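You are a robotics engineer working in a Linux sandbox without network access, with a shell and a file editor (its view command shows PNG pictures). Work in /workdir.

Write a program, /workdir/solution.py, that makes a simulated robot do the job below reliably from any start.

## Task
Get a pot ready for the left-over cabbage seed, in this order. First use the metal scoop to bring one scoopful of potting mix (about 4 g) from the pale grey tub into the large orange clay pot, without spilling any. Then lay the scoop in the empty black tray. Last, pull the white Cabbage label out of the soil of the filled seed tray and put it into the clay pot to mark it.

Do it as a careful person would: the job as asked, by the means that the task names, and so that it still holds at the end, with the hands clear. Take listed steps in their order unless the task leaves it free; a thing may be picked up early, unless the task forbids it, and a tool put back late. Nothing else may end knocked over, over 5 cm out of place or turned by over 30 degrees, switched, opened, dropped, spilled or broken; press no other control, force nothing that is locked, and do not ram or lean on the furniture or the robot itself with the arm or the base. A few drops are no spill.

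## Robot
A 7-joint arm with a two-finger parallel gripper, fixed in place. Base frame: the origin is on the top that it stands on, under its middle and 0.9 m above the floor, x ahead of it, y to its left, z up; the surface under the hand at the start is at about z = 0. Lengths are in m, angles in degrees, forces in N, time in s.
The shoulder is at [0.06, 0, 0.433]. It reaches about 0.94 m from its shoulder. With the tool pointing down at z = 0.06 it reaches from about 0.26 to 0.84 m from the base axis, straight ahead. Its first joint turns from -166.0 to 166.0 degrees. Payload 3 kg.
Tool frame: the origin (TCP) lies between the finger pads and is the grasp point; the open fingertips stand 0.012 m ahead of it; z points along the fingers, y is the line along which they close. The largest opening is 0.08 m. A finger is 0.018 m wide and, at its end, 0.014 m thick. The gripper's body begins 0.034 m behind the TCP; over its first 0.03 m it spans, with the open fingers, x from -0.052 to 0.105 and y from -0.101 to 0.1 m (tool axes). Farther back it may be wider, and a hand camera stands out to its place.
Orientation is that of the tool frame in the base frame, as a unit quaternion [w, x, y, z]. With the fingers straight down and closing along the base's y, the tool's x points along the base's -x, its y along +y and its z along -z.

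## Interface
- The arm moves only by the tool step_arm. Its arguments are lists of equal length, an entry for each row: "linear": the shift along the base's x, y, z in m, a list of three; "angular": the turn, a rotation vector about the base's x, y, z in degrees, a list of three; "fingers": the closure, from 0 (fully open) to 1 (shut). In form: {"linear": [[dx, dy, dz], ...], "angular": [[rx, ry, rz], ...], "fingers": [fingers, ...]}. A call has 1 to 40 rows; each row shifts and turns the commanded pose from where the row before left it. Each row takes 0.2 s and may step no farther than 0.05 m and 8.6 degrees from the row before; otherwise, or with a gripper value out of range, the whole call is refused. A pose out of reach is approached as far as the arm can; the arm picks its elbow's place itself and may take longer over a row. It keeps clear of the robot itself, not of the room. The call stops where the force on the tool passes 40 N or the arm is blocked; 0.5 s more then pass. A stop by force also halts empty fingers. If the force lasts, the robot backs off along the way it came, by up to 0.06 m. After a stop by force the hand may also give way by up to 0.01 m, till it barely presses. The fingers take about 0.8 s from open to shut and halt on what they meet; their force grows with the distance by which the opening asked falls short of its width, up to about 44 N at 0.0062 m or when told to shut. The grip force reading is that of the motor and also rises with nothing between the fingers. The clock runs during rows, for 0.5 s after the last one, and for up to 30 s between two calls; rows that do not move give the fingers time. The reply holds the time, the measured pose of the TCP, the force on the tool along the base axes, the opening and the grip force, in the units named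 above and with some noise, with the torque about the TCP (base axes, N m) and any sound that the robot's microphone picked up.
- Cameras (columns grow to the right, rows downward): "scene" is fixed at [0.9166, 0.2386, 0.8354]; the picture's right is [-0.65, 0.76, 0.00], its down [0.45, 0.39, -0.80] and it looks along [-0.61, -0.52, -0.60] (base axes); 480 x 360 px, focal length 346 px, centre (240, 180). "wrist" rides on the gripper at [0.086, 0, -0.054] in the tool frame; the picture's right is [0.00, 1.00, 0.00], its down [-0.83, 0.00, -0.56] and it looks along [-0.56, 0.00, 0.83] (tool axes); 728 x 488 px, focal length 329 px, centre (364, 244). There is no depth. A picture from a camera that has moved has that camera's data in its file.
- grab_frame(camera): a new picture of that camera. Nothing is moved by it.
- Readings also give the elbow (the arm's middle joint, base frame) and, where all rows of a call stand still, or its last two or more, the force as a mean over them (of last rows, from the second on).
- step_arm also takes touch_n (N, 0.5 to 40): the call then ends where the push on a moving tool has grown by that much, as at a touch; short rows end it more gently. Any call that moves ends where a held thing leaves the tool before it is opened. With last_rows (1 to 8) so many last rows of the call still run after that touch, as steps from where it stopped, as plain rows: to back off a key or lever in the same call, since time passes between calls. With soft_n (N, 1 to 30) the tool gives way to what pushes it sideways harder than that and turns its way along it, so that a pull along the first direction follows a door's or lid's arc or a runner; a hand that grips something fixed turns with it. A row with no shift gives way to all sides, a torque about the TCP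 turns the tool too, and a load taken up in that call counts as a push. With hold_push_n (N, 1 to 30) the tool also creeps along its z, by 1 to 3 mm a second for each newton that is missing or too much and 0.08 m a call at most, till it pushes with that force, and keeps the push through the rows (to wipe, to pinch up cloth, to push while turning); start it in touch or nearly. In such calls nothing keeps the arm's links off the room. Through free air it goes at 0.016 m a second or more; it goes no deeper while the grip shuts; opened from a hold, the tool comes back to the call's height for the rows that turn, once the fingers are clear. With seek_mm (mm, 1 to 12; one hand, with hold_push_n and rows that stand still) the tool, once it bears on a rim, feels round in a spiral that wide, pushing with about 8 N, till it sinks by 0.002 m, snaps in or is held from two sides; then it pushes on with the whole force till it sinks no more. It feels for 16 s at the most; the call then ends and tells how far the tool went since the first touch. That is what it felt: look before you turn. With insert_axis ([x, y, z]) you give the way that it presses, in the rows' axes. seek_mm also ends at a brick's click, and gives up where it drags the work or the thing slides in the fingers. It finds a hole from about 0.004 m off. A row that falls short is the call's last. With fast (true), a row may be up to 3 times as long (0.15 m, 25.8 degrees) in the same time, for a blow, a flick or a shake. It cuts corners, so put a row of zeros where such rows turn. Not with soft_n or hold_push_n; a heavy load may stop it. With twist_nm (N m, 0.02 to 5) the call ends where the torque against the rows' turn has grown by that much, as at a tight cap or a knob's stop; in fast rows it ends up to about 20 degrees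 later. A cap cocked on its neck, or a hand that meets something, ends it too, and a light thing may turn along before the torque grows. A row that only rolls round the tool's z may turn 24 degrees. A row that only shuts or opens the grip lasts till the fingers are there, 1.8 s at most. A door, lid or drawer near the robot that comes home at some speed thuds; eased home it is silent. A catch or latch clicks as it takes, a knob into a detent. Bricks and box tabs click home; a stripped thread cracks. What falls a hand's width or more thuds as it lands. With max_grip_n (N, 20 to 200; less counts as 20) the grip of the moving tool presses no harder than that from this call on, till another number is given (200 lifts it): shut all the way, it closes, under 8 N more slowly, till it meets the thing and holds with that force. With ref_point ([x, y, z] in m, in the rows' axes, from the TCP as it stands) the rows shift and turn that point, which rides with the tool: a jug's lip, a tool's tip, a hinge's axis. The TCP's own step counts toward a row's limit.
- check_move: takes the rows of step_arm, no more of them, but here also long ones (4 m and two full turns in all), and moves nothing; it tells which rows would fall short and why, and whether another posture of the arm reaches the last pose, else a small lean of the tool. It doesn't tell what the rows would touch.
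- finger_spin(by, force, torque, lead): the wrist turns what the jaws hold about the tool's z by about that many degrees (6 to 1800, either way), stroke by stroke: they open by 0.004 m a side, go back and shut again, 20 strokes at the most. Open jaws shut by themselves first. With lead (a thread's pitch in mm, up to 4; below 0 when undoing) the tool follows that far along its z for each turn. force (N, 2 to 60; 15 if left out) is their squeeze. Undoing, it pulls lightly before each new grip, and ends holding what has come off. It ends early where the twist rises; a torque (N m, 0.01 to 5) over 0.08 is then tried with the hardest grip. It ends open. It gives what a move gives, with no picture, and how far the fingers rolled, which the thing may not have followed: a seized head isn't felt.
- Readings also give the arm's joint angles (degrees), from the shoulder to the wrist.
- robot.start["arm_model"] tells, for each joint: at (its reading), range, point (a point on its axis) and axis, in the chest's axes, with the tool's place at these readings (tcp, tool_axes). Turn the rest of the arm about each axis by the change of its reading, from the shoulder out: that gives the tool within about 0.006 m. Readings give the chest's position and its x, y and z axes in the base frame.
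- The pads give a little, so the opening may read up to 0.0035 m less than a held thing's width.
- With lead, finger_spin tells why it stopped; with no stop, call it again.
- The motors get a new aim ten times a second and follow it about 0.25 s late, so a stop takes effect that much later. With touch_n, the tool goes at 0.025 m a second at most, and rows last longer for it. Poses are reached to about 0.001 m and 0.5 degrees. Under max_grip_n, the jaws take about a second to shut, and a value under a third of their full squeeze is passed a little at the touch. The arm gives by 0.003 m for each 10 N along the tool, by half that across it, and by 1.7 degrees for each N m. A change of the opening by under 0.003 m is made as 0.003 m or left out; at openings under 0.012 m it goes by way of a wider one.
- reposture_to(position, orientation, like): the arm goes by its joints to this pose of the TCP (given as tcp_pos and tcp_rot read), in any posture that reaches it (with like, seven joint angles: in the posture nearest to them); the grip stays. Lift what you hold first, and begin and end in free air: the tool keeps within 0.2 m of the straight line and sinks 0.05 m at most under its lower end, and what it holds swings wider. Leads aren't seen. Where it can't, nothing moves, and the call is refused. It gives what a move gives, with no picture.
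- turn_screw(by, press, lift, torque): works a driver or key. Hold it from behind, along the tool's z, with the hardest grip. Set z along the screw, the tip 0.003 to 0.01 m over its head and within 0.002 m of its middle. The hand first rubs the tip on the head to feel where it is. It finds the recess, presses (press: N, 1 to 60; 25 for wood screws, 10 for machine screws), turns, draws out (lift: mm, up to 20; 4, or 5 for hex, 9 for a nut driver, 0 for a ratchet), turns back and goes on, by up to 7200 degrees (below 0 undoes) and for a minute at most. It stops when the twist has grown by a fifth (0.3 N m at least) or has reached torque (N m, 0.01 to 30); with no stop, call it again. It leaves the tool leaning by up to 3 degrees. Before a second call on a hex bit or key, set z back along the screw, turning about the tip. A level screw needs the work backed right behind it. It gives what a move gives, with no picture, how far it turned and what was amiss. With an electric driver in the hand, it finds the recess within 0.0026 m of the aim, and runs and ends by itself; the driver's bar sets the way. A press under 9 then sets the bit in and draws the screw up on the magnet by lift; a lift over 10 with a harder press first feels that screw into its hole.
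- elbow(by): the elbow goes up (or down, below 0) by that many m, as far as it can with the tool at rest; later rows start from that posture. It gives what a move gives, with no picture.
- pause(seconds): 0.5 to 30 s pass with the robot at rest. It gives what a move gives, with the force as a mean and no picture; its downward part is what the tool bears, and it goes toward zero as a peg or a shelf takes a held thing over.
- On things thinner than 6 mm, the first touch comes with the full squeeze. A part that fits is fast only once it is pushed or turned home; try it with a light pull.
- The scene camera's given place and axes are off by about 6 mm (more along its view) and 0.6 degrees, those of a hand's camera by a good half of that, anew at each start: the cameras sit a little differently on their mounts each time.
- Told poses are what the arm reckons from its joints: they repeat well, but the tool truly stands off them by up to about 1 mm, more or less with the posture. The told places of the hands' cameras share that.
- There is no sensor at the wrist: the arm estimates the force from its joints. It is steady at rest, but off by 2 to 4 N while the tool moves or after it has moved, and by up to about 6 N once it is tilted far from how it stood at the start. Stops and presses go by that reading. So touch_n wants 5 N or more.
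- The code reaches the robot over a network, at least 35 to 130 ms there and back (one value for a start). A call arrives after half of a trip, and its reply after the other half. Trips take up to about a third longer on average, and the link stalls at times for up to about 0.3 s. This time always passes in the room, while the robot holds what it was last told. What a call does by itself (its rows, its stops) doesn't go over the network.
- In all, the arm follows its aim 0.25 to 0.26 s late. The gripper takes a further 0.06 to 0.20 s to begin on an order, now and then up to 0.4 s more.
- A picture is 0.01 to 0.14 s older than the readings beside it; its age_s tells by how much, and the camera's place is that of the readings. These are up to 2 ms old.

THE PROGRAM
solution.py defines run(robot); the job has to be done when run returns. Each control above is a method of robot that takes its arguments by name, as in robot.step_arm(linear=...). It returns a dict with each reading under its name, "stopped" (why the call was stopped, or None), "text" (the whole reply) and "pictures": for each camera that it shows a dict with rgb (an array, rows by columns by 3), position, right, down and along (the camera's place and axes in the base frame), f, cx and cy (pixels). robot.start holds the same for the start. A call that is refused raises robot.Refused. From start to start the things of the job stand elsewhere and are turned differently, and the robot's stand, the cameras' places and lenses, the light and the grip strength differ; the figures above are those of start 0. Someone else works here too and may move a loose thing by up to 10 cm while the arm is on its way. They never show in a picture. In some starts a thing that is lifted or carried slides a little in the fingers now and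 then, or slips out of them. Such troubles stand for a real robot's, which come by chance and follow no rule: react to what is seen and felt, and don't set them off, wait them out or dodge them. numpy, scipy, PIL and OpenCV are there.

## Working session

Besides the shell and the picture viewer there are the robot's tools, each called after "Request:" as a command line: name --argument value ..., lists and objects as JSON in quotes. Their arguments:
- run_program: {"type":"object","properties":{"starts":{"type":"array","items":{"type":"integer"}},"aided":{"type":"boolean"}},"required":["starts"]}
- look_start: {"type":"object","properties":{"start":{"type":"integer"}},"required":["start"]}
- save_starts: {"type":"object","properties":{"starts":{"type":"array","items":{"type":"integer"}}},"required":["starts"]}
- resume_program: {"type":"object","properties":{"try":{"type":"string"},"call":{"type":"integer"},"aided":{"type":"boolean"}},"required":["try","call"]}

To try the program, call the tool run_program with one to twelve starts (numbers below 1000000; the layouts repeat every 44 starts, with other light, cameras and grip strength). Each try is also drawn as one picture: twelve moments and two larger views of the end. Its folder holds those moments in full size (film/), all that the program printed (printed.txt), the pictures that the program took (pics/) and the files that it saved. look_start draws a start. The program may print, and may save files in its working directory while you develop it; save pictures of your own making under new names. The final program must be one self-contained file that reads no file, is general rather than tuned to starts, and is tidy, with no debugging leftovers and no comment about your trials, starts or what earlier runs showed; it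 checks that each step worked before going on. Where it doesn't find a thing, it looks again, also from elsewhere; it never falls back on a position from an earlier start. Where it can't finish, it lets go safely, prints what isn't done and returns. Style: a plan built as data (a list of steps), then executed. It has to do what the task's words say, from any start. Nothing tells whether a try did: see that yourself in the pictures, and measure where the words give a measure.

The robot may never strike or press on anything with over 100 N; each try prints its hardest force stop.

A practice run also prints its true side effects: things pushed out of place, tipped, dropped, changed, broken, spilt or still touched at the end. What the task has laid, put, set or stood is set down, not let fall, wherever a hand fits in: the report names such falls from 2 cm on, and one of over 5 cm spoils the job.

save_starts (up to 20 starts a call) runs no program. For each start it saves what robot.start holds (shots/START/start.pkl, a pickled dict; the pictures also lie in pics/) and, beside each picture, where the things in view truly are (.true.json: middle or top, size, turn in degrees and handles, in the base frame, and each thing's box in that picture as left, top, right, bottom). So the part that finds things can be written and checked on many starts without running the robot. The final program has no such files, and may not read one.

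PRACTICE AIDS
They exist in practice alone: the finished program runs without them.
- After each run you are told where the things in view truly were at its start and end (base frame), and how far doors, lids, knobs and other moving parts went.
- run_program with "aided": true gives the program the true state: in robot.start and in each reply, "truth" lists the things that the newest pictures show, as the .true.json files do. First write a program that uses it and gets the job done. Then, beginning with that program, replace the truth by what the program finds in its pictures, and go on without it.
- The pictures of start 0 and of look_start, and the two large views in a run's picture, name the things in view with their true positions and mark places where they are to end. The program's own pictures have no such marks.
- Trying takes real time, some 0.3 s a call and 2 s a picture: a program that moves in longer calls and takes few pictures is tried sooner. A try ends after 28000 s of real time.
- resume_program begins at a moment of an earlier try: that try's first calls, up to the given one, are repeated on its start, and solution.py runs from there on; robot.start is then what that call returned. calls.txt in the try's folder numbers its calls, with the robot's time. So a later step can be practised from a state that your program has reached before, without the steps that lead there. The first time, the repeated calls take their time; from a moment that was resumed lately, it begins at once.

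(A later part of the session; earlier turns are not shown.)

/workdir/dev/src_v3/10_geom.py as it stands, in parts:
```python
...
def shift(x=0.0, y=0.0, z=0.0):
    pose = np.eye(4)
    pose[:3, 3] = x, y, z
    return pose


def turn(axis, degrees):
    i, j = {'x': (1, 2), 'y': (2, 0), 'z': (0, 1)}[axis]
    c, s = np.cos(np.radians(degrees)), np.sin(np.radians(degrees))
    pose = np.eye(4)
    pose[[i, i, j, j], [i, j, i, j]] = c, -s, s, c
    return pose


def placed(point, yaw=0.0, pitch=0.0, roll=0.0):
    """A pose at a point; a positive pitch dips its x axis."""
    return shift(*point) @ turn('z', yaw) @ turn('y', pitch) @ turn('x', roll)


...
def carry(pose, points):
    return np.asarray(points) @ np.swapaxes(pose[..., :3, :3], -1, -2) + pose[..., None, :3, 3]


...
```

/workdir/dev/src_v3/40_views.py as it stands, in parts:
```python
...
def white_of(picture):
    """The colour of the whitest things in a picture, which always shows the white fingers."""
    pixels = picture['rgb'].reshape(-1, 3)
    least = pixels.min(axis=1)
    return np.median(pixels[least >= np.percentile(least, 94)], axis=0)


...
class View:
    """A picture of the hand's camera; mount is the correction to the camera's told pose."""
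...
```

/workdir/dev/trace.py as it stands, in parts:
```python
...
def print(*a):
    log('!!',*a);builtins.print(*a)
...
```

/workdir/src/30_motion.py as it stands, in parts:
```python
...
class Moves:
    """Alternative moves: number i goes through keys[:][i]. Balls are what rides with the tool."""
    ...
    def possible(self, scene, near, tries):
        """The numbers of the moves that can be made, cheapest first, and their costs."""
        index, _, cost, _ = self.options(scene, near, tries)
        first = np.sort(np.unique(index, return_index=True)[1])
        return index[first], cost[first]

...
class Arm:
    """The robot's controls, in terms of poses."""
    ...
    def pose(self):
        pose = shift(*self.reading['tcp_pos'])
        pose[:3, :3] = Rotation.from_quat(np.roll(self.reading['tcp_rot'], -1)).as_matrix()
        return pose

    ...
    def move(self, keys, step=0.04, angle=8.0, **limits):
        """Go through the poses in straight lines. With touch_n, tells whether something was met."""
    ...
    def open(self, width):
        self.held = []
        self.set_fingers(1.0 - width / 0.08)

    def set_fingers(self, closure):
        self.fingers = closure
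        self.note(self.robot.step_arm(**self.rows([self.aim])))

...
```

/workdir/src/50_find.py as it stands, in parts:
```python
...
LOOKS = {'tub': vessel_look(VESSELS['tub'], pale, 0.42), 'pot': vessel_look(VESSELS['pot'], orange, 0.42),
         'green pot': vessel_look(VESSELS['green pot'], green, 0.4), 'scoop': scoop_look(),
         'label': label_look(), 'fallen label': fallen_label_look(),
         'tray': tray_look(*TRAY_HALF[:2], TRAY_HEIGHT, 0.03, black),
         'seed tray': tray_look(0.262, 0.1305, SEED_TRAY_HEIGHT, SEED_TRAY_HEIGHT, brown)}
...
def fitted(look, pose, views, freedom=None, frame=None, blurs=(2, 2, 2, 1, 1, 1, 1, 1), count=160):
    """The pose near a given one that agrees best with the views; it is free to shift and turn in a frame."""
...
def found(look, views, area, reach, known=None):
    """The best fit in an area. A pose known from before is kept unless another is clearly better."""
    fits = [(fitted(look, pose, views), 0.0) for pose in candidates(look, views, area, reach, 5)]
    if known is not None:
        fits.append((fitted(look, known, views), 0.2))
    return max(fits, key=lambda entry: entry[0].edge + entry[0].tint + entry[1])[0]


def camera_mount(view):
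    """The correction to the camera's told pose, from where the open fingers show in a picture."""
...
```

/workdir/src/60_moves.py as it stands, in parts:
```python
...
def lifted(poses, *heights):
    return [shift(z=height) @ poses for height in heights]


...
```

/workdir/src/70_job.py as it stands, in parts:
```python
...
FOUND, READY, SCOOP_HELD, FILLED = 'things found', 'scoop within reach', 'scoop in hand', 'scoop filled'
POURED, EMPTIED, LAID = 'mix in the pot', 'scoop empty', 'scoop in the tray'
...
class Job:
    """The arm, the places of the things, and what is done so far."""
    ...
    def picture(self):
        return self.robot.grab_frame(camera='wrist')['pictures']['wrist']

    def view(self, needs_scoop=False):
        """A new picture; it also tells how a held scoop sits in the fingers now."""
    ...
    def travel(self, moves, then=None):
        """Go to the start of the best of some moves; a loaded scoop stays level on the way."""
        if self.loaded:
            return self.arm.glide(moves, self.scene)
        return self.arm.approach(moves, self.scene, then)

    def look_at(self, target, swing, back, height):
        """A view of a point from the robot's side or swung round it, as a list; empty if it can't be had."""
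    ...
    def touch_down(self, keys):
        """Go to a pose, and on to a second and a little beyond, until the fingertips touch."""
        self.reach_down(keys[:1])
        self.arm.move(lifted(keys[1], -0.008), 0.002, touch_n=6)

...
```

```bash
cd /workdir && cat src/40_views.py src/50_find.py
```

```text
# ---------------------------------------------------------------- pictures

def corners(low, high):
    return np.array(list(product(*zip(low, high))))


def white_of(picture):
    """The colour of the whitest things in a picture, which always shows the white fingers."""
    pixels = picture['rgb'].reshape(-1, 3)
    least = pixels.min(axis=1)
    return np.median(pixels[least >= np.percentile(least, 94)], axis=0)


def edge_field(lab, blur):
    """Edges as complex numbers at twice the angle of their normal, measured against their surroundings."""
    smooth = cv2.GaussianBlur(lab, (0, 0), blur)
    edges = (((cv2.Sobel(smooth, -1, 1, 0) + 1j * cv2.Sobel(smooth, -1, 0, 1)) * (blur / 8)) ** 2).sum(axis=-1)
    strength = np.abs(edges).astype(np.float32)
    return edges / (0.4 * strength + cv2.GaussianBlur(strength, (0, 0), 2.5 * blur) + 0.4)


def planes(numbers):
    return np.stack([numbers.real, numbers.imag], axis=-1).astype(np.float32)


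class View:
    """A picture of the hand's camera; mount is the correction to the camera's told pose."""

    def __init__(self, picture, white, mount):
        self.rgb = np.ascontiguousarray(picture['rgb'])
        self.told = shift(*picture['position'])
        axes = np.column_stack([picture[axis] for axis in ('right', 'down', 'along')])
        self.told[:3, :3] = Rotation.from_matrix(axes).as_matrix()
        self.mount, self.focal = mount, picture['f']
        self.centre = np.array([picture['cx'], picture['cy']]) - 0.5
        self.tool = self.told @ inverse(HAND_CAMERA)
        self.lab = cv2.cvtColor(np.minimum(self.rgb / white * 0.9, 1).astype(np.float32), cv2.COLOR_RGB2Lab)
        self.clear = np.pad(np.ones(np.array(self.rgb.shape[:2]) - 6, np.float32), 3)
        self.fields = {}

    def hide_robot(self, opening):
        for side in (-1, 1):
            near = side * (opening / 2 - 0.001)
            tip = corners((-0.01, near, -0.01), (0.01, near + side * 0.017, 0.014))
            root = corners((-0.012, near, -0.034), (0.012, near + side * 0.03, -0.02))
            self.hide(carry(self.tool, np.vstack([tip, root])))
        self.hide(corners((-0.195, -0.125, 0.07), (0.15, 0.215, 0.1)))
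        return self

    @property
    def camera(self):
        return self.told @ self.mount

    def project(self, points):
        """Pixels of points, as complex numbers: column + row * 1j."""
        local = (points - self.camera[:3, 3]) @ self.camera[:3, :3]
        depth = np.maximum(local[..., 2], 0.01)
        return (local[..., 0] + 1j * local[..., 1]) * (self.focal / depth) + complex(*self.centre)

    def outline(self, points):
        """Mask of the convex outline of some points."""
        mask = np.zeros(self.clear.shape, np.uint8)
        pixels = self.project(points[(points - self.camera[:3, 3]) @ self.camera[:3, 2] > 0.01])
        if len(pixels) > 2:
            hull = cv2.convexHull(np.column_stack([pixels.real, pixels.imag]).round().astype(np.int32))
            cv2.fillConvexPoly(mask, hull, 1)
        return mask

    def hide(self, points):
        self.clear *= 1 - cv2.dilate(self.outline(points), np.ones((7, 7), np.uint8))

    def sample(self, image, pixels):
        """Values of an image at pixels; zero outside it."""
        flat = pixels.reshape(-1, pixels.shape[-1]).astype(np.complex64)
        values = cv2.remap(image, flat.real.copy(), flat.imag.copy(), cv2.INTER_LINEAR)
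        return values.reshape(pixels.shape + image.shape[2:])

    def edges(self, blur):
        if blur not in self.fields:
            self.fields[blur] = planes(edge_field(self.lab, blur))
        return self.fields[blur]

    def tinted(self, tint):
        if tint not in self.fields:
            self.fields[tint] = tint(*cv2.split(cv2.GaussianBlur(self.lab, (0, 0), 1.5))).astype(np.float32)
        return self.fields[tint]


# ---------------------------------------------------------------- finding things by their outlines and colours

def ramp(values, zero, one):
    return np.clip((values - zero) / (one - zero), 0, 1)


# A tint tells, from 0 to 1, how well Lab colours suit a thing.
def anything(light, red, yellow):
    return np.ones_like(light)


def orange(light, red, yellow):
    return ramp(red, 9, 17) * ramp(yellow, 6, 14)


def green(light, red, yellow):
    return ramp(red, -2, -8)


def pale(light, red, yellow):
    return ramp(light, 35, 52) * ramp(np.hypot(red, yellow - 2), 14, 8)


def silver(light, red, yellow):
    return ramp(light, 25, 45) * ramp(np.hypot(red - 1, yellow + 2), 13, 7)


def black(light, red, yellow):
    return ramp(light, 52, 42) * ramp(light, -10, 12) * ramp(red + yellow, 7, 2)


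def brown(light, red, yellow):
    return ramp(light, 52, 44) * ramp(light, 12, 19) * ramp(red + yellow, 6, 12)


def wire(points, radius=0.0):
    """Edges along a line of points, as rows: place, direction and the offset of the outline from the line."""
    points = np.array(points, float)
    steps = np.diff(points, axis=0)
    radius = np.broadcast_to(radius, len(points))
    return np.column_stack([points[:-1] + steps / 2, steps / np.linalg.norm(steps, axis=1, keepdims=True),
                            (radius[:-1] + radius[1:]) / 2])


def ring(radius, height, count=48):
    return np.array([unit(angle) * radius + [0, 0, height] for angle in np.linspace(0, 360, count + 1)])


def rectangle(half_length, half_width, height, spacing=0.015, rounding=0.015):
    sides = []
    for quarter, (out, along) in enumerate(2 * [(half_length, half_width), (half_width, half_length)]):
        ends = [(out, side * (along - rounding), height) for side in (-1, 1)]
        sides.append(wire(carry(turn('z', 90 * quarter), np.linspace(*ends, int(2 * along / spacing)))))
    return np.vstack(sides)


@dataclass
class Look:
    """How a thing shows: its edges, points of its skin with their tint, and how it may lie on the bench."""
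    edges: np.ndarray
    skin: np.ndarray
    tint: object
    least_edge: float
    freedom: tuple
    yaws: tuple = (0,)
    rest: np.ndarray = field(default_factory=shift)


def vessel_look(shape, tint, least_edge):
    rim, height = shape['rim'], shape['height']
    edges = np.vstack([wire(ring(rim, height - 0.001)), wire(ring(rim - shape['wall'], height, 24))])
    return Look(edges, ring(rim - shape['wall'] / 2 - 0.002, height - 0.002, 24), tint, least_edge,
                (0.004, 0.004, 0, 0, 0, 0))


def tray_look(half_length, half_width, height, floor, tint):
    skin = np.array(list(product(np.arange(-7, 8, 2) / 8 * half_length, np.arange(-3, 4, 2) / 4 * half_width, [floor])))
    return Look(rectangle(half_length, half_width, height), skin, tint, 0.5,
                (0.002, 0.004, 0, 0, 0, 1), np.arange(0, 180, 1.5))


def scoop_look():
    along = np.r_[np.linspace(0, 0.108, 14), 0.114, 0.119, 0.123, 0.127, 0.129, 0.13]
    x = np.linspace(-0.012, -0.076, 13)
    height, radius = (np.interp(-x, -HANDLE[:, 0], HANDLE[:, i]) for i in (1, 2))
    axis = np.column_stack([x, 0 * x, height])
    butt = [(-0.078 - 0.006 * np.cos(angle), 0.0106 * np.sin(angle), 0.002) for angle in np.linspace(-1.2, 1.2, 4)]
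    edges = [wire(bowl_point(along, -1)), wire(bowl_point(along, 1)), wire(axis, radius), wire(axis, -radius),
             wire(butt), wire(np.linspace(bowl_point(0, -1), bowl_point(0, 1), 13))]
    bowl = bowl_point(np.linspace(0.015, 0.1, 5)[:, None], np.linspace(-0.8, 0.8, 4)).reshape(-1, 3)
    return Look(np.vstack(edges), np.vstack([bowl, axis[::2]]), silver, 0.5,
                (0.004, 0.004, 0, 10, 0, 3), np.arange(0, 360, 4), shift(z=SCOOP_REST[2, 3]))


def label_look():
    lines = [((0, -0.009, 0), (0, 0.009, 0))] + [((0, y, -0.004), (0, y, -0.054)) for y in (-0.012, 0.012)]
    skin = np.array(list(product([0], (-0.007, 0, 0.007), np.linspace(-0.006, -0.052, 6))))
    return Look(np.vstack([wire(np.linspace(*line, 11)) for line in lines]), skin, pale, 0.5,
                (0.003, 0.003, 0, 0, 0, 15), np.arange(0, 180, 15), shift(z=LABEL_TOP))


def fallen_label_look():
    lines = [np.linspace((0, -0.009, 0), (0, 0.009, 0), 5)]
    for y in (-0.012, 0.012):
        lines += [np.linspace((0, y, -0.004), (0, y, -0.087), 12), np.linspace((0, y, -0.087), (0, 0, -0.102), 5)]
    skin = np.array(list(product([0], (-0.007, 0, 0.007), np.linspace(-0.006, -0.085, 8))))
    return Look(np.vstack([wire(line) for line in lines]), skin, pale, 0.7, (0.003, 0.003, 0, 0, 0, 4),
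                np.arange(0, 360, 6), shift(z=SEED_TRAY_HEIGHT + 0.002) @ turn('y', -90))


LOOKS = {'tub': vessel_look(VESSELS['tub'], pale, 0.42), 'pot': vessel_look(VESSELS['pot'], orange, 0.42),
         'green pot': vessel_look(VESSELS['green pot'], green, 0.4), 'scoop': scoop_look(),
         'label': label_look(), 'fallen label': fallen_label_look(),
         'tray': tray_look(*TRAY_HALF[:2], TRAY_HEIGHT, 0.03, black),
         'seed tray': tray_look(0.262, 0.1305, SEED_TRAY_HEIGHT, SEED_TRAY_HEIGHT, brown)}


def agreement(look, poses, views, blur):
    """For each pose: how well edges and tint agree with the views, and how many whole views that rests on."""
    places = carry(poses, look.edges[:, :3])
    ahead = places + look.edges[:, 3:6] @ np.swapaxes(poses[:, :3, :3], 1, 2) * 0.001
    edge, seen, tint, shown = np.zeros((4, len(poses)))
    for view in views:
        pixels = view.project(places)
        normal = (view.project(ahead) - pixels) * 1j
        normal /= np.abs(normal) + 1e-9
        depth = np.maximum((places - view.camera[:3, 3]) @ view.camera[:3, 2], 0.01)
        pixels = pixels + normal * look.edges[:, 6] * view.focal / depth
        clear = view.sample(view.clear, pixels)
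        edge += (clear * (view.sample(view.edges(blur), pixels) * planes(normal ** 2)).sum(axis=-1)).mean(axis=1)
        seen += clear.mean(axis=1)
        pixels = view.project(carry(poses, look.skin))
        clear = view.sample(view.clear, pixels)
        tint += (clear * view.sample(view.tinted(look.tint), pixels)).mean(axis=1)
        shown += clear.mean(axis=1)
    return edge / (seen + 0.08), tint / (shown + 0.02), seen


@dataclass
class Fit:
    pose: np.ndarray
    edge: float
    tint: float
    seen: float

    def holds(self, look, seen):
        return self.edge > look.least_edge and self.edge + self.tint > 1.15 and self.seen > seen

    def is_missing(self, least_edge):
        return self.seen > 0.2 and (self.edge < least_edge or self.edge + self.tint < 1)


def fitted(look, pose, views, freedom=None, frame=None, blurs=(2, 2, 2, 1, 1, 1, 1, 1), count=160):
    """The pose near a given one that agrees best with the views; it is free to shift and turn in a frame."""
    if frame is None:
        frame = levelled(pose)
    rng = np.random.default_rng(0)
    middle, spread = np.zeros(6), np.diag(np.array(freedom or look.freedom, float))
    for blur in blurs:
        amounts = middle + rng.normal(size=(count, len(spread))) @ spread
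        amounts[0] = middle
        edge, tint, _ = agreement(look, frame @ nudges(amounts) @ inverse(frame) @ pose, views, blur)
        best = amounts[np.argsort(-edge - tint)[:count // 10]]
        spread = np.vstack([(best - middle) * np.sqrt(0.6 / len(best)), spread * 0.35])
        middle = best.mean(axis=0)
    pose = frame @ nudges(middle) @ inverse(frame) @ pose
    return Fit(pose, *(value[0] for value in agreement(look, pose[None], views, blurs[-1])))


def candidates(look, views, area, reach, count, cell=0.004):
    """The likeliest poses within reach (x, y) of an area's middle, by correlation with plan views."""
    places = carry(look.rest, np.vstack([look.edges[:, :3], look.skin]))
    normals = look.edges[:, 3:6] @ look.rest[:3, :3].T @ [1j, -1, 0]
    spots = places @ [1, 1j, 0] + np.pad(normals * look.edges[:, 6], (0, len(look.skin)))
    heights = np.round(places[:, 2] / 0.008) * 0.008
    pad, half = int(np.abs(spots).max() / cell) + 1, (np.array(reach) / cell).astype(int)
    x, y = np.meshgrid(*(np.arange(-size, size + 1) * cell for size in half + pad))

    def plan(height):
        total = np.zeros(x.shape + (4,), np.float32)
        for view in views:
            pixels = view.project(carry(area, np.dstack([x, y, 0 * x + height])))
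            edges = cv2.GaussianBlur(planes(edge_field(view.sample(view.lab, pixels), 0.7)), (0, 0), 0.7)
            clear = cv2.erode(view.sample(view.clear, pixels), None)
            total += np.dstack([edges, view.sample(view.tinted(look.tint), pixels), 0 * x + 1]) * clear[..., None]
        return cv2.split(total / (total[..., 3:] + 0.3))

    plans = {height: plan(height) for height in np.unique(heights)}
    best, best_yaw = np.full((2, *x[pad:-pad, pad:-pad].shape), -np.inf)
    for yaw in look.yaws:
        spin = np.exp(1j * np.radians(yaw))
        score = np.zeros(best.shape, np.float32)
        for i, (spot, height) in enumerate(zip(np.round(spots * spin / cell) + pad * (1 + 1j), heights)):
            row, column = int(spot.imag), int(spot.real)
            window = np.s_[row:row + best.shape[0], column:column + best.shape[1]]
            if i < len(normals):
                weight = (normals[i] * spin) ** 2 / len(normals)
                score += plans[height][0][window] * float(weight.real) + plans[height][1][window] * float(weight.imag)
            else:
                score += plans[height][2][window] * (0.6 / len(look.skin))
        best_yaw[score > best] = yaw
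        best = np.maximum(best, score)
    peaks = np.argwhere(best == cv2.dilate(best, np.ones((7, 7))))
    return [area @ placed((*(peak[::-1] - half) * cell, 0), best_yaw[tuple(peak)]) @ look.rest
            for peak in peaks[np.argsort(-best[tuple(peaks.T)])[:count]]]


def found(look, views, area, reach, known=None):
    """The best fit in an area. A pose known from before is kept unless another is clearly better."""
    fits = [(fitted(look, pose, views), 0.0) for pose in candidates(look, views, area, reach, 5)]
    if known is not None:
        fits.append((fitted(look, known, views), 0.2))
    return max(fits, key=lambda entry: entry[0].edge + entry[0].tint + entry[1])[0]


def camera_mount(view):
    """The correction to the camera's told pose, from where the open fingers show in a picture."""
    lines = np.array([  # edges of one finger in the tool frame (mm)
        [(8.8, 49, -6.2), (8.8, 49, 6.5)], [(8, 48.1, -6.5), (-8, 48.3, -6.5)],
        [(-8.8, 40.8, -6.4), (-8.8, 47.8, -6.4)], [(5, 42, 11.1), (5, 54, 11.1)],
        [(8.8, 53.9, -6.2), (8.8, 53.5, 6.5)], [(8.8, 55.4, -7.1), (10.5, 65, -23.7)],
        [(8.8, 48, -7.3), (10.5, 57.2, -23.8)], [(-8.8, 48.3, -6.5), (-10.5, 56.5, -21.2)]]) / 1000
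    edges = np.vstack([wire(np.linspace(*line * [1, side, 1], 9)) for line in lines for side in (-1, 1)])
    look = Look(edges, edges[:1, :3], anything, 0.4, (0.003, 0.003, 0.005, 0, 0, 0.2))
    fit = fitted(look, view.tool, [view], frame=view.told, blurs=(8, 8, 4, 4, 4, 2, 2, 2, 1, 1, 1, 1), count=400)
    if fit.edge < look.least_edge:
        return np.eye(4)
    return inverse(view.told) @ view.tool @ inverse(fit.pose) @ view.told


def roll_of(grip):
    """The angle by which the fingers' closing line is rolled about the scoop's handle."""
    return np.degrees(np.arctan(grip[2, 1] / grip[1, 1]))


def scoop_in_hand(view, grip):
    """The held scoop's pose; from a known grip it may have slid, rolled, or swung about the closing line."""
    look, pose = replace(LOOKS['scoop'], tint=anything), view.tool @ inverse(grip)
    frame = shift(*view.tool[:3, 3] - pose[:3, 3]) @ pose @ turn('x', roll_of(grip))
    best = None
    for swing in (0, 6, -6, 12, 18, 26):
        swung = frame @ turn('y', swing) @ inverse(frame) @ pose
        fit = fitted(look, swung, [view], (0.003, 0.0007, 0.0015, 4, 2.5, 0.7), frame,
                     blurs=(4, 4, 4, 2, 2, 2, 1, 1, 1), count=240)
        best = fit if best is None or fit.edge > best.edge else best
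        if best.edge > 0.68:
            break
    return best


def load_of(view, scoop):
    """Grams of mix that show in the bowl, and the share of them that lies at the lip."""
    x = np.arange(0, 0.126, 0.0007)
    floor = carry(scoop, bowl_point(x[:, None], np.linspace(-0.7, 0.7, 80)) + [0, 0, GRAIN_WIDTH / 2])
    pixels = view.project(floor)
    left, right = view.project(carry(scoop, [(0.001, y, BOWL[0, 2]) for y in (0.03, -0.03)]))
    shown = (pixels.imag > 1) & (((pixels - left) / (right - left)).imag < -0.017)
    light = view.sample(view.lab[..., 0], pixels) * shown
    bright = np.percentile(light[shown], 80)
    bare = np.maximum(cv2.morphologyEx(light, cv2.MORPH_CLOSE, np.ones((71, 31))), 0.7 * bright)
    grain = np.median(np.r_[light[shown & (light < 0.42 * bare)], [0.18 * bright] * 100])
    dark = shown * ramp((light - grain) / (bare - grain), 0.27, 0.13)
    sight = floor - view.camera[:3, 3]
    sight /= np.linalg.norm(sight, axis=-1, keepdims=True)
    area = np.abs((np.cross(*np.gradient(floor, axis=(0, 1))) * sight).sum(axis=-1))
    grams = (dark * area).sum(axis=1) * MIX_PER_AREA
    return grams.sum(), grams[x > 0.108].sum() / (grams.sum() + 0.1)


def label_shows_in(view, pot):
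    """Whether something long and pale lies inside the pot."""
    shape = VESSELS['pot']
    inside = view.outline(carry(pot, ring(shape['rim'] - shape['wall'] - 0.004, shape['height']))) * view.clear
    light, red, yellow = cv2.split(view.lab)
    mask = (inside > 0) & (np.hypot(red, yellow) < 0.45 * light) & (light > 22)
    outlines = cv2.findContours(mask.astype(np.uint8), cv2.RETR_EXTERNAL, cv2.CHAIN_APPROX_SIMPLE)[0]
    longest = max((max(cv2.minAreaRect(outline)[1]) for outline in outlines), default=0)
    return longest / view.focal * np.linalg.norm(view.camera[:3, 3] - pot[:3, 3]) > 0.03
```

```bash
cd /workdir && cat src/20_arm.py src/30_motion.py; cat build.sh; cat dev/exp11.py; cat dev/exp8.py
```

```text
# ---------------------------------------------------------------- the arm's shape and kinematics

SHOULDER = np.array([0.06, 0.0, 0.433])
LINKS = [shift(*SHOULDER), turn('x', -90), turn('x', 90) @ shift(z=0.316), shift(0.0825) @ turn('x', 90),
         shift(-0.0825) @ turn('x', -90) @ shift(z=0.384), turn('x', 90), shift(0.088) @ turn('x', 90)]
FLANGE_TO_TOOL = shift(z=0.207) @ turn('z', 135)
JOINT_SIGN = np.array([1, 1, 1, -1, 1, -1, 1])
JOINT_ZERO = np.array([0, 0, 0, 0, 0, 180, 45])
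JOINT_LOW = np.array([-164, -99, -164, 30, -164, -33, -209])
JOINT_HIGH = np.array([164, 99, 164, 174, 164, 179, 119])
JOINT_ROOM = 2.5  # degrees to keep from those limits
STRAIGHT_ELBOW = 27  # the fourth joint's reading where the arm is fully stretched
DOWN = turn('y', 180)
HAND_CAMERA = shift(0.0862, 0, -0.0542) @ turn('y', -34.2) @ turn('z', 90)

# Balls (x, y, z, radius) that cover the links, by the index of the link's frame; 7 is the tool.
ARM_BALLS = {
    3: [(0, 0, -0.04, 0.06), (0, 0, 0.05, 0.06), (-0.08, 0.095, 0, 0.06)],
    4: [(0, 0.03, 0, 0.052), (0, 0.082, 0, 0.05), (0, 0, -0.22, 0.058), (0, 0.052, -0.17, 0.045),
        (0, 0.085, -0.11, 0.035), (0, 0.09, -0.06, 0.038)],
    5: [(0, 0, 0.009, 0.052), (0.088, 0.035, 0, 0.048), (0.088, -0.015, 0, 0.048)],
    6: [(0, 0, 0.07, 0.046), (0.025, 0.045, 0.082, 0.025), (0.045, 0.025, 0.082, 0.025),
        (0.042, 0.06, 0.085, 0.02), (0.06, 0.042, 0.085, 0.02)],
    7: [(0, y, z, r) for y in (-0.078, -0.047, -0.016, 0.016, 0.047, 0.078)
        for z, r in ((-0.056, 0.024), (-0.08, 0.028))]
       + [(x, y, -0.04, 0.007) for x in (-0.011, 0.011) for y in (-0.094, 0.094)]
       + [(0.092, 0, -0.063, 0.023), (0.06, 0, -0.085, 0.012), (-0.038, 0, -0.066, 0.02),
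          (-0.038, 0, -0.088, 0.02)],
}


def frames(joints):
    """Frames of the seven links and the tool for a stack of postures (degrees)."""
    angle = np.radians(joints * JOINT_SIGN + JOINT_ZERO)
    spin = np.tile(np.eye(4), angle.shape + (1, 1))
    spin[..., 0, 0] = spin[..., 1, 1] = np.cos(angle)
    spin[..., 1, 0] = np.sin(angle)
    spin[..., 0, 1] = -np.sin(angle)
    chain = [LINKS[0] @ spin[:, 0]]
    for i in range(1, 7):
        chain.append(chain[-1] @ LINKS[i] @ spin[:, i])
    return np.stack(chain + [chain[-1] @ FLANGE_TO_TOOL], axis=1)


def follow(joints, goals, rounds):
    """Postures that reach the goals by least joint motion, as the arm does, and their misses (m)."""
    for left in range(rounds, -1, -1):
        chain = frames(joints)
        error = np.concatenate(difference(chain[:, 7], goals), axis=1)
        if not left:
            return joints, np.linalg.norm(error * [1, 1, 1, 0.2, 0.2, 0.2], axis=1)
        axes = chain[:, :7, :3, 2] * JOINT_SIGN[:, None]
        rates = np.concatenate([np.cross(axes, chain[:, 7:, :3, 3] - chain[:, :7, :3, 3]), axes], axis=2)
        square = np.swapaxes(rates, 1, 2) @ rates + 2e-5 * np.eye(6)
        step = np.degrees(rates @ np.linalg.solve(square, error[..., None]))[..., 0]
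        step /= np.maximum(1, np.abs(step).max(axis=1, keepdims=True) / 25)
        joints = np.clip(joints + step, JOINT_LOW, JOINT_HIGH)


def postures(goals, tries, near):
    """Several postures for each goal, one of them sought from near: the goals' indices and the postures."""
    index = np.repeat(np.arange(len(goals)), tries)
    rng = np.random.default_rng(0)
    seeds = rng.uniform([-50, -20, -70, 50, -120, -20, -200], [50, 80, 70, 160, 120, 130, 110], (len(index), 7))
    seeds[:, 0] += np.degrees(np.arctan2(goals[index, 1, 3], goals[index, 0, 3] - SHOULDER[0]))
    seeds[::tries] = near
    joints, miss = follow(np.clip(seeds, JOINT_LOW, JOINT_HIGH), goals[index], 22)
    return index[miss < 5e-4], joints[miss < 5e-4]


def joint_room(joints):
    return np.minimum(joints - JOINT_LOW, JOINT_HIGH - joints).min(axis=1)


def finger_balls(opening):
    y = opening / 2
    return [(0, side * (y + out), z, r) for side in (-1, 1)
            for out, z, r in ((0.007, 0.003, 0.009), (0.012, -0.02, 0.012))]


# ---------------------------------------------------------------- room for the arm

def box_gap(points, pose, half):
    over = np.abs((points - pose[:3, 3]) @ pose[:3, :3]) - half
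    return np.linalg.norm(np.maximum(over, 0), axis=-1) + np.minimum(over.max(axis=-1), 0)


def rod_gap(points, start, end, radius):
    along = np.asarray(end) - start
    part = np.clip(((points - start) * along).sum(-1) / (along * along).sum(-1), 0, 1)
    return np.linalg.norm(points - start - part[..., None] * along, axis=-1) - radius


def vessel_gap(points, pose, shape):
    flat = np.stack([np.linalg.norm(points[..., :2] - pose[:2, 3], axis=-1), points[..., 2]], axis=-1)
    wall = shape['wall'] / 2
    return rod_gap(flat, np.array([shape['foot'] - wall, 0]),
                   [shape['rim'] - wall, shape['height'] - wall], wall)


def stand_gap(points):
    return np.minimum.reduce([
        box_gap(points, shift(-0.022, 0.045, 0.085), [0.173, 0.172, 0.016]),
        rod_gap(points, np.array([0, 0, 0.0]), [0, 0, 0.02], 0.13),
        rod_gap(points, np.array([-0.16, 0.165, 0.1]), [-0.16, 0.165, 1.4], 0.04),
        rod_gap(points, np.array([0.06, 0, 0.1]), [0.06, 0, 0.16], 0.078),
        rod_gap(points, np.array([0.06, 0, 0.16]), SHOULDER, 0.066)])


def things_gap(points, scene):
    """Distance from points to the stand and the things whose places are known."""
    gaps = [stand_gap(points)]
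    gaps += [vessel_gap(points, scene[name], shape) for name, shape in VESSELS.items() if name in scene]
    if 'seed tray' in scene:
        gaps.append(box_gap(points, scene['seed tray'], TRAY_HALF + [0, 0, SEED_TRAY_HEIGHT]))
    if 'tray' in scene:
        outside = box_gap(points, scene['tray'], TRAY_HALF + [0, 0, TRAY_HEIGHT])
        hollow = box_gap(points, scene['tray'], TRAY_HALF + [-0.025, -0.025, 9])
        gaps.append(np.maximum(outside, -hollow))
    return np.minimum.reduce(gaps)


def room_gap(points, scene):
    return np.minimum(points[..., 2], things_gap(points, scene))


def clearance(joints, scene, extra=()):
    """Least distance from the arm, and from extra balls in the tool frame, to anything else."""
    chain = frames(joints)
    least = np.full(len(joints), np.inf)
    for link, balls in ARM_BALLS.items():
        balls = np.array(list(balls) + list(extra if link == 7 else ()))
        points = carry(chain[:, link], balls[:, :3])
        gap = room_gap(points, scene)
        if link >= 5:
            across = chain[:, 1, None, :3, 2] * 0.07
            gap = np.minimum.reduce([gap, rod_gap(points, SHOULDER - across, SHOULDER + across, 0.065),
                                     rod_gap(points, SHOULDER, chain[:, 2, None, :3, 3], 0.065)])
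        if link == 7:
            gap = np.minimum(gap, rod_gap(points, chain[:, 3, None, :3, 3], chain[:, 4, None, :3, 3], 0.045))
        least = np.minimum(least, (gap - balls[:, 3]).min(axis=1))
    return least


# ---------------------------------------------------------------- planning and moving

class Setback(Exception):
    """A step went wrong in a way that another attempt may mend."""


class Unreachable(Setback):
    """The arm cannot make a move."""


class Shifted(Setback):
    """What the hand holds has to be taken anew."""


def dense(keys, step=0.04, angle=8.0):
    return [pose for start, end in zip(keys, keys[1:]) for pose in between(start, end, step, angle)]


def rows_along(path):
    """How many rows at full stride it takes to follow path[:][i]."""
    steps = [difference(start, end) for start, end in zip(path, path[1:])]
    return sum(np.maximum(np.linalg.norm(line, axis=-1) / 0.04, np.linalg.norm(spin, axis=-1) / 0.14)
               for line, spin in steps)


def straying(way):
    """How far way[:][i] leads from the straight line between its ends."""
    points = np.array(way)[..., :3, 3]
    return rod_gap(points, points[0], points[-1] + 1e-6, 0).max(axis=0)


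def rehearse(joints, index, path, scene, balls, gap, least_room=JOINT_ROOM):
    """Follow path[:][index] from each posture: costs (inf where it fails) and end postures."""
    cost, joints = np.zeros(len(joints)), joints.copy()
    for goals in path:
        live = np.flatnonzero(np.isfinite(cost))
        if not len(live):
            break
        after, miss = follow(joints[live], goals[index[live]], 3)
        free, room = clearance(after, scene, balls), joint_room(after)
        stride = np.abs(after - joints[live]).max(axis=1)
        twist = (after[:, 2] / 150) ** 2 + (after[:, 4] / 200) ** 2 + np.exp(-np.abs(after[:, 1]) / 6) / 3
        strain = np.exp(-np.clip(free, 0, 1) / 0.012) + np.exp(-room / 8) + (stride / 30) ** 2 + twist
        fine = (miss < 1e-3) & (free > gap) & (room > least_room) & (stride < 24)
        cost[live] += np.where(fine, strain / len(path), np.inf)
        joints[live] = after
    return cost, joints


def cheapest(cost, count):
    return np.argsort(cost)[:min(count, np.isfinite(cost).sum())]


@dataclass
class Moves:
    """Alternative moves: number i goes through keys[:][i]. Balls are what rides with the tool."""
    keys: list
    prices: np.ndarray = 0.0
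    balls: list = ()
    gap: float = 0.003
    room: float = JOINT_ROOM

    def __post_init__(self):
        self.keys = np.array(self.keys)
        self.prices = np.broadcast_to(self.prices, self.keys.shape[1])

    def __getitem__(self, i):
        return list(self.keys[:, i])

    def cost_from(self, joints, index, scene, lenience=0.0):
        path = dense([self.keys[0], *self.keys])
        cost, after = rehearse(joints, index, path, scene, self.balls, max(self.gap - lenience, 0.001), self.room)
        return cost + self.prices[index], after

    def options(self, scene, near, tries):
        """Postures at the first key from which the move can be made: number, posture, cost, end posture."""
        tool = np.array(ARM_BALLS[7] + list(self.balls))
        free = (room_gap(carry(self.keys, tool[:, :3]), scene) - tool[:, 3]).min(axis=(0, 2))
        fit = np.flatnonzero(free > self.gap)
        if not len(fit):
            return fit, np.zeros((0, 7)), np.zeros(0), np.zeros((0, 7))
        index, joints = postures(self.keys[0, fit], max(3, tries // len(fit)), near)
        cost, after = self.cost_from(joints, fit[index], scene)
        best = cheapest(cost, len(cost))
        return fit[index[best]], joints[best], cost[best], after[best]

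    def possible(self, scene, near, tries):
        """The numbers of the moves that can be made, cheapest first, and their costs."""
        index, _, cost, _ = self.options(scene, near, tries)
        first = np.sort(np.unique(index, return_index=True)[1])
        return index[first], cost[first]

    def onward(self, joints, scene):
        """Costs, by posture and move, of going straight to the move and making it."""
        source, index = np.divmod(np.arange(len(joints) * len(self.prices)), len(self.prices))
        link = [frames(joints)[source, 7], self.keys[0, index]]
        cost, there = rehearse(joints[source], np.arange(len(index)), dense(link), scene, self.balls, self.gap)
        live = np.isfinite(cost)
        cost[live] += self.cost_from(there[live], index[live], scene)[0]
        return (cost + rows_along(link) / 150).reshape(len(joints), -1)


def ranked(cost, after, then, scene, count):
    """The cheapest of some plans, with the cost of going on from their end postures."""
    best = cheapest(cost, count)
    if then is None or not len(best):
        return best
    return best[cheapest(cost[best] + then.onward(after[best], scene).min(axis=1), count)]


def steered(start, goals, detours):
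    """Tool poses that lead the arm from a posture toward each goal posture, by way of a detour."""
    middles = np.clip((start + goals) / 2 + detours, JOINT_LOW + 10, JOINT_HIGH - 10)
    joints, way = np.tile(start, (len(goals), 1)), []
    for target in (middles, goals):
        for left in range(int(np.abs(target - joints).max() / 10) + 2, 0, -1):
            way.append(frames(joints + (target - joints) / left)[:, 7])
            joints = follow(joints, way[-1], 2)[0]
    return way


class Arm:
    """The robot's controls, in terms of poses."""

    def __init__(self, robot):
        self.robot = robot
        self.reading = robot.start
        self.aim = self.pose
        self.fingers = 1.0 - round(min(self.opening, 0.08) / 0.08, 2)
        self.held = []
        self.chance = np.random.default_rng(1)

    @property
    def pose(self):
        pose = shift(*self.reading['tcp_pos'])
        pose[:3, :3] = Rotation.from_quat(np.roll(self.reading['tcp_rot'], -1)).as_matrix()
        return pose

    @property
    def joints(self):
        return np.array(self.reading['joint angles'], float)

    @property
    def opening(self):
        return self.reading['gripper_width']

    def note(self, reading):
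        self.reading = reading
        stopped = reading['stopped'] or ''
        if stopped or 'is now the measured' in reading['text']:
            self.aim = self.pose
        if self.held and ('left the tool' in stopped or self.opening < 0.0003):
            self.held = []
            raise Setback('it slipped out of the fingers')
        return stopped

    def rows(self, path):
        """Rows through poses; the places are rounded as the robot rounds shifts, so that no error adds up."""
        poses = np.array([self.aim] + path)
        poses[:, :3, 3] = poses[:, :3, 3].round(4)
        line, spin = difference(poses[:-1], poses[1:])
        return dict(linear=line.tolist(), angular=np.degrees(spin).tolist(), fingers=[self.fingers] * len(path))

    def move(self, keys, step=0.04, angle=8.0, **limits):
        """Go through the poses in straight lines. With touch_n, tells whether something was met."""
        path = dense([self.aim, *keys], step, angle)
        for first in range(0, len(path), 40):
            part = path[first:first + 40]
            rows, self.aim = self.rows(part), part[-1]
            stopped = self.note(self.robot.step_arm(**rows, **limits))
            if stopped and 'touch_n' in limits:
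                return True
            if stopped:
                raise Setback(f'the arm stopped: {stopped}')
        if np.linalg.norm(self.pose[:3, 3] - path[-1][:3, 3]) > 0.012:
            self.aim = self.pose
            raise Setback('the arm fell short of its aim')
        return False

    def open(self, width):
        self.held = []
        self.set_fingers(1.0 - width / 0.08)

    def set_fingers(self, closure):
        self.fingers = closure
        self.note(self.robot.step_arm(**self.rows([self.aim])))

    def rise(self):
        """Lift a low hand, as far as that leaves the joints some room."""
        if self.aim[2, 3] > 0.3:
            return
        joints, top = self.joints[None], self.aim
        least_room = min(JOINT_ROOM, joint_room(joints)[0])
        for pose in between(self.aim, shift(z=0.12) @ self.aim, 0.02):
            joints = follow(joints, pose[None], 3)[0]
            if joint_room(joints)[0] <= least_room:
                break
            top = pose
        self.move([top], 0.02)

    def bend_elbow(self):
        """Rows do not bring back an elbow that has gone past straight; a move by the joints does."""
        goal = shift(*unit(heading(SHOULDER - self.aim[:3, 3])) * 0.03 + [0, 0, 0.03]) @ self.aim
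        quaternion = np.roll(Rotation.from_matrix(goal[:3, :3]).as_quat(), 1)
        like = follow(self.joints[None], goal[None], 12)[0][0]
        self.note(self.robot.reposture_to(position=goal[:3, 3].tolist(), orientation=quaternion.tolist(),
                                          like=like.tolist()))
        self.settle()

    def settle(self):
        """Come to rest; further rows are reckoned from where the tool then is."""
        self.note(self.robot.pause(seconds=0.5))
        self.aim = self.pose

    def glide(self, moves, scene):
        """Go gently, in a straight line, to the first pose of the cheapest move. Gives its number."""
        for number in cheapest(moves.onward(self.joints[None], scene)[0], 4):
            if self.within_reach(moves[number]):
                self.move(moves[number][:1], 0.025, 5)
                return number
        raise Unreachable('there is no straight way there')

    def approach(self, moves, scene, then=None):
        """Choose a move that leaves one of then possible, and travel to its first pose. Gives its number."""
        if self.joints[3] < STRAIGHT_ELBOW:
            self.bend_elbow()
        index, goals, cost, after = moves.options(scene, self.joints, 900)
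        best = ranked(cost + np.linalg.norm(goals - self.joints, axis=1) / 800, after, then, scene, 80)
        if not len(best):
            raise Unreachable('it is out of reach')
        for sway in (0, 25, 40, 40, 55, 55, 55, 70, 70, 70, 85, 85):
            some = np.resize(best, 160) if sway else best
            way = steered(self.joints, goals[some], self.chance.normal(0, sway, (len(some), 7)))
            cost, there = self.rehearsed(way, scene, 0.025)
            own, after = moves.cost_from(there, index[some], scene)
            cost = cost + own + rows_along([self.aim] + way) / (80 if self.held else 150)
            if self.held:
                stray = straying(way)
                cost = np.where(stray < 0.12 + (sway / 110) ** 2, cost + 3 * stray, np.inf)
            for i in ranked(cost, after, then, scene, 16)[:6]:
                travel, number = self.thinned([poses[i] for poses in way]), index[some[i]]
                if self.is_free(travel, scene) and self.within_reach(travel + moves[number][1:]):
                    self.move(travel)
                    left = moves.cost_from(self.joints[None], np.array([number]), scene, 0.003)[0][0]
                    if np.isfinite(left) and self.within_reach(moves[number]):
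                        return number
                    break
        raise Unreachable('no way there was found for the arm')

    def rehearsed(self, way, scene, gap):
        """Costs and end postures of some ways from here, which keep their margins or at least the present ones."""
        balls, count = finger_balls(self.opening) + self.held, len(way[0])
        gap = min(gap, clearance(self.joints[None], scene, balls)[0] - 0.002)
        room = min(JOINT_ROOM, joint_room(self.joints[None])[0] - 0.5)
        return rehearse(np.tile(self.joints, (count, 1)), np.arange(count), way, scene, balls, gap, room)

    def is_free(self, keys, scene):
        """Rehearse one way in steps so short that no thin rim can hide between two of them."""
        way = np.array(dense([self.aim, *keys], 0.02, 5))[:, None]
        return np.isfinite(self.rehearsed(way, scene, 0.018)[0][0])

    def thinned(self, way):
        """The way without the poses that lie less than a row beyond the one before."""
        kept = [self.aim]
        for pose, ahead in zip(way, way[1:]):
            if rows_along([kept[-1], ahead]) > 1:
                kept.append(pose)
        return kept[1:] + way[-1:]

    def within_reach(self, keys):
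        try:
            return 'would fall short' not in self.robot.check_move(**self.rows(dense([self.aim, *keys], 1, 90)[:40]))
        except self.robot.Refused:
            return True


#!/bin/bash
cd /workdir; cat src/[1-7]*.py > solution.py; for f in "$@"; do cat dev/$f.py >> solution.py; done


def run(robot):
    job = Job.__new__(Job)
    job.robot, job.arm = robot, Arm(robot)
    job.white = white_of(job.picture()); job.mount = np.eye(4)
    job.scene = {'tub': shift(.573, .196), 'pot': shift(.9123, .2323), 'tray': placed((.60, -.06, 0), 0),
       'seed tray': placed((.4037, .5205, 0), 9.2), 'green pot': shift(.95, .05)}
    job.facts = {FOUND, POURED, EMPTIED, LAID, PLANTED}
    job.holding, job.grip, job.taken_at, job.loaded = None, np.eye(4), None, False
    job.lip_height, job.digs, job.label, job.jams = 0.027, 0, 'label', 0
    job.seed_tray_home, job.slides = np.array([.4346, .5516, 0]), 1
    with suppress(Setback):
        job.arm.rise()
    for step in open_steps(job):
        step.action(job)
    print('Done.')


def run(robot):
    job = resumed(robot, S29)
    spot = placed((0.628, 0.596, 0.082), -141)
    for target, swing in ((0, 0), (0, 45)):
        job.look_at(spot[:3, 3], swing, 0.1, 0.25)
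    tools = np.array([spot @ shift(0, 0, 0.013) @ turn('y', x) @ turn('z', flip) @ DOWN for x in (-15, 15) for flip in (0, 180)])
    moves = Moves(lifted(tools, 0.08, 0.012, 0))
    keys = moves[job.travel(moves)]
    job.view()
    job.arm.open(0.04)
    job.reach_down(keys[1:2])
    job.arm.move(lifted(keys[2], -0.008), 0.002, touch_n=6)
    job.arm.aim = job.arm.pose
    job.view()
    job.arm.note(robot.step_arm(**{**job.arm.rows([job.arm.aim]), 'fingers': [1 - 0.021 / 0.08]}))
    job.arm.fingers = 1 - 0.021 / 0.08
    job.view()
    job.arm.move(keys[:1], 0.01)
    job.view()
    print(job.arm.opening, job.arm.reading['finger_force'])
```

```bash
cd /workdir && sed -n 262,280p runs/048_start6600/calls.txt; cat runs/048_start6600/printed.txt; ls shots | head -3; cat shots/0/pics/*wrist*.true.json 2>/dev/null | head -60; ls shots/0 shots/0/pics
```

```text
262 365.2 s check_move
263 366.2 s pause
264 366.3 s grab_frame
265 367.6 s step_arm
266 370.5 s step_arm
267 371.7 s step_arm
268 374.7 s step_arm
269 375.5 s step_arm
270 376.8 s check_move
271 379.9 s step_arm
272 381.1 s step_arm
273 382.9 s step_arm
274 383.3 s check_move
275 387.6 s step_arm
276 387.7 s check_move
277 388.8 s pause
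278 388.9 s grab_frame
279 389.5 s check_move
280 391.1 s step_arm
put_label_in_pot: it slipped out of the fingers
bring_label_into_reach: the label is not to be seen
bring_label_into_reach: the label is not to be seen
bring_label_into_reach: the label is not to be seen
bring_label_into_reach: the label is not to be seen
bring_label_into_reach: the label is not to be seen
bring_label_into_reach: the label is not to be seen
bring_label_into_reach: the label is not to be seen
Not done: label within reach, label in hand, label put into the pot, label seen in the pot, seed tray in its place, hand clear
0
1
10
{"time_s": 0.0, "things": [{"name": "potting scoop", "centre": [0.328, 0.006, 0.021], "size": [0.219, 0.075, 0.041], "yaw": 102.0, "tilt": 0, "foot_top_z": [0.0, 0.041], "handles": [[0.313, 0.07, 0.025]], "box": [509, 101, 705, 169]}, {"name": "potting mix tub", "centre": [0.397, -0.303, 0.056], "size": [0.156, 0.152, 0.112], "yaw": -98.0, "tilt": 0, "foot_top_z": [0.0, 0.112], "box": [295, 132, 428, 265]}, {"name": "clay plant pot", "centre": [0.376, -0.776, 0.07], "size": [0.155, 0.151, 0.14], "yaw": 163.0, "tilt": 0, "foot_top_z": [0.0, 0.14], "box": [0, 126, 68, 255]}, {"name": "spare flat", "centre": [0.09, -0.45, 0.029], "size": [0.54, 0.275, 0.057], "yaw": -90.0, "tilt": 0, "foot_top_z": [0.0, 0.057], "box": [0, 0, 488, 42]}, {"name": "cabbage label", "centre": [0.785, -0.512, 0.09], "size": [0.1, 0.024, 0.002], "yaw": -81.0, "tilt": 89, "foot_top_z": [0.04, 0.14], "box": [242, 379, 257, 417]}]}shots/0:
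pics
start.pkl

shots/0/pics:
000_scene.json
000_scene.png
000_scene.true.json
000_wrist.json
000_wrist.png
000_wrist.true.json
```

View /workdir/runs/048_start6600/film.png

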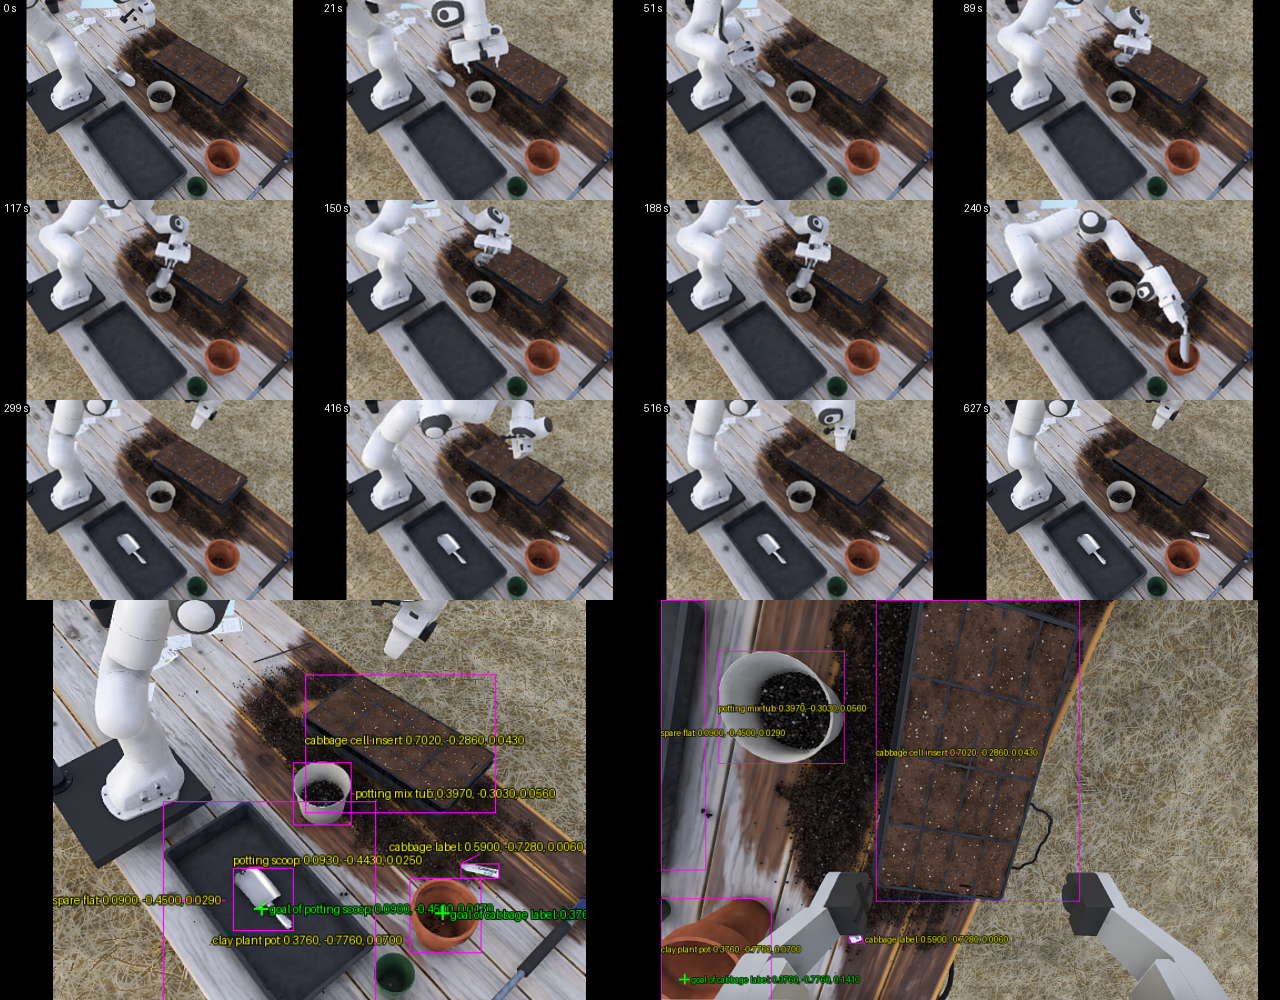

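```bash
cd /workdir && rm -rf dev/src_v3b && cp -r src dev/src_v3b && cat > dev/exp12.py <<'E'


def run(robot):
    job = Job.__new__(Job)
    job.robot, job.arm = robot, Arm(robot)
    job.white = white_of(job.picture()); job.mount = np.eye(4)
    job.scene = {'tub': shift(.397, -.303), 'pot': shift(.376, -.776), 'tray': placed((.09, -.45, 0), -90),
       'seed tray': placed((.677, -.256, 0), -81), 'green pot': shift(.2, -.8)}
    job.facts = {FOUND, POURED, EMPTIED, LAID}
    job.holding, job.grip, job.taken_at, job.loaded = None, np.eye(4), None, False
    job.lip_height, job.digs, job.label, job.jams = 0.027, 0, 'label', 0
    job.seed_tray_home, job.slides = np.array([.702, -.286, 0]), 1
    print('tcp', job.arm.pose[:3, 3])
    below = job.arm.pose[:3, 3] * [1, 1, 0]
    job.arm.open(0.08)
    job.mount = camera_mount(View(job.picture(), job.white, np.eye(4)))
    LOOKS['fallen label'].rest = shift(z=0.002) @ turn('y', -90)
    views = []
    for swing in (0, -45, 45):
        views += job.look_at(below, swing, 0.15, 0.35)
    fit = found(LOOKS['fallen label'], views, shift(*below), (0.25, 0.25))
    print(fit.edge, fit.tint, fit.seen, fit.pose.round(3))
    middle = carry(fit.pose, [(0, 0, -0.05)])[0]
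    close = [view for swing in (0, -45, 45) for view in job.look_at(middle, swing, 0.15, 0.2)]
    fit = fitted(LOOKS['fallen label'], fit.pose, close, (0.002, 0.002, 0.003, 3, 3, 3), frame=shift(*middle), count=400)
    print(fit.edge, fit.tint, fit.seen, fit.pose.round(3))
    job.scene['fallen label'] = fit.pose
    choices = list(product((-0.02, -0.045, -0.07), range(-50, 51, 10), (0, 180)))
    grips = [shift(0.012, 0, along) @ turn('y', -90 - lean) @ turn('z', flip) for along, lean, flip in choices]
    moves = Moves(lifted(fit.pose @ np.array(grips), 0.06, 0.012, 0), np.array([abs(l) / 50 for _, l, _ in choices]))
    index, cost = moves.possible(job.scene, job.arm.joints, 900)
    print([(choices[i], round(c, 2)) for i, c in zip(index, cost)])
    number = job.travel(moves)
    keys = moves[number]
    print(choices[number])
    job.view()
    job.arm.open(0.04)
    job.touch_down(keys[1:])
    print('touch', job.arm.pose[:3, 3], keys[2][:3, 3], job.arm.reading['ft_force'])
    job.view()
    job.arm.set_fingers(0.74)
    print(job.arm.opening, job.arm.reading['finger_force'])
    job.view()
    job.arm.move(keys[:1], 0.008)
    job.view()
    print(job.arm.opening, job.arm.reading['finger_force'])
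E
./build.sh exp12
```

```text
(no output)
```

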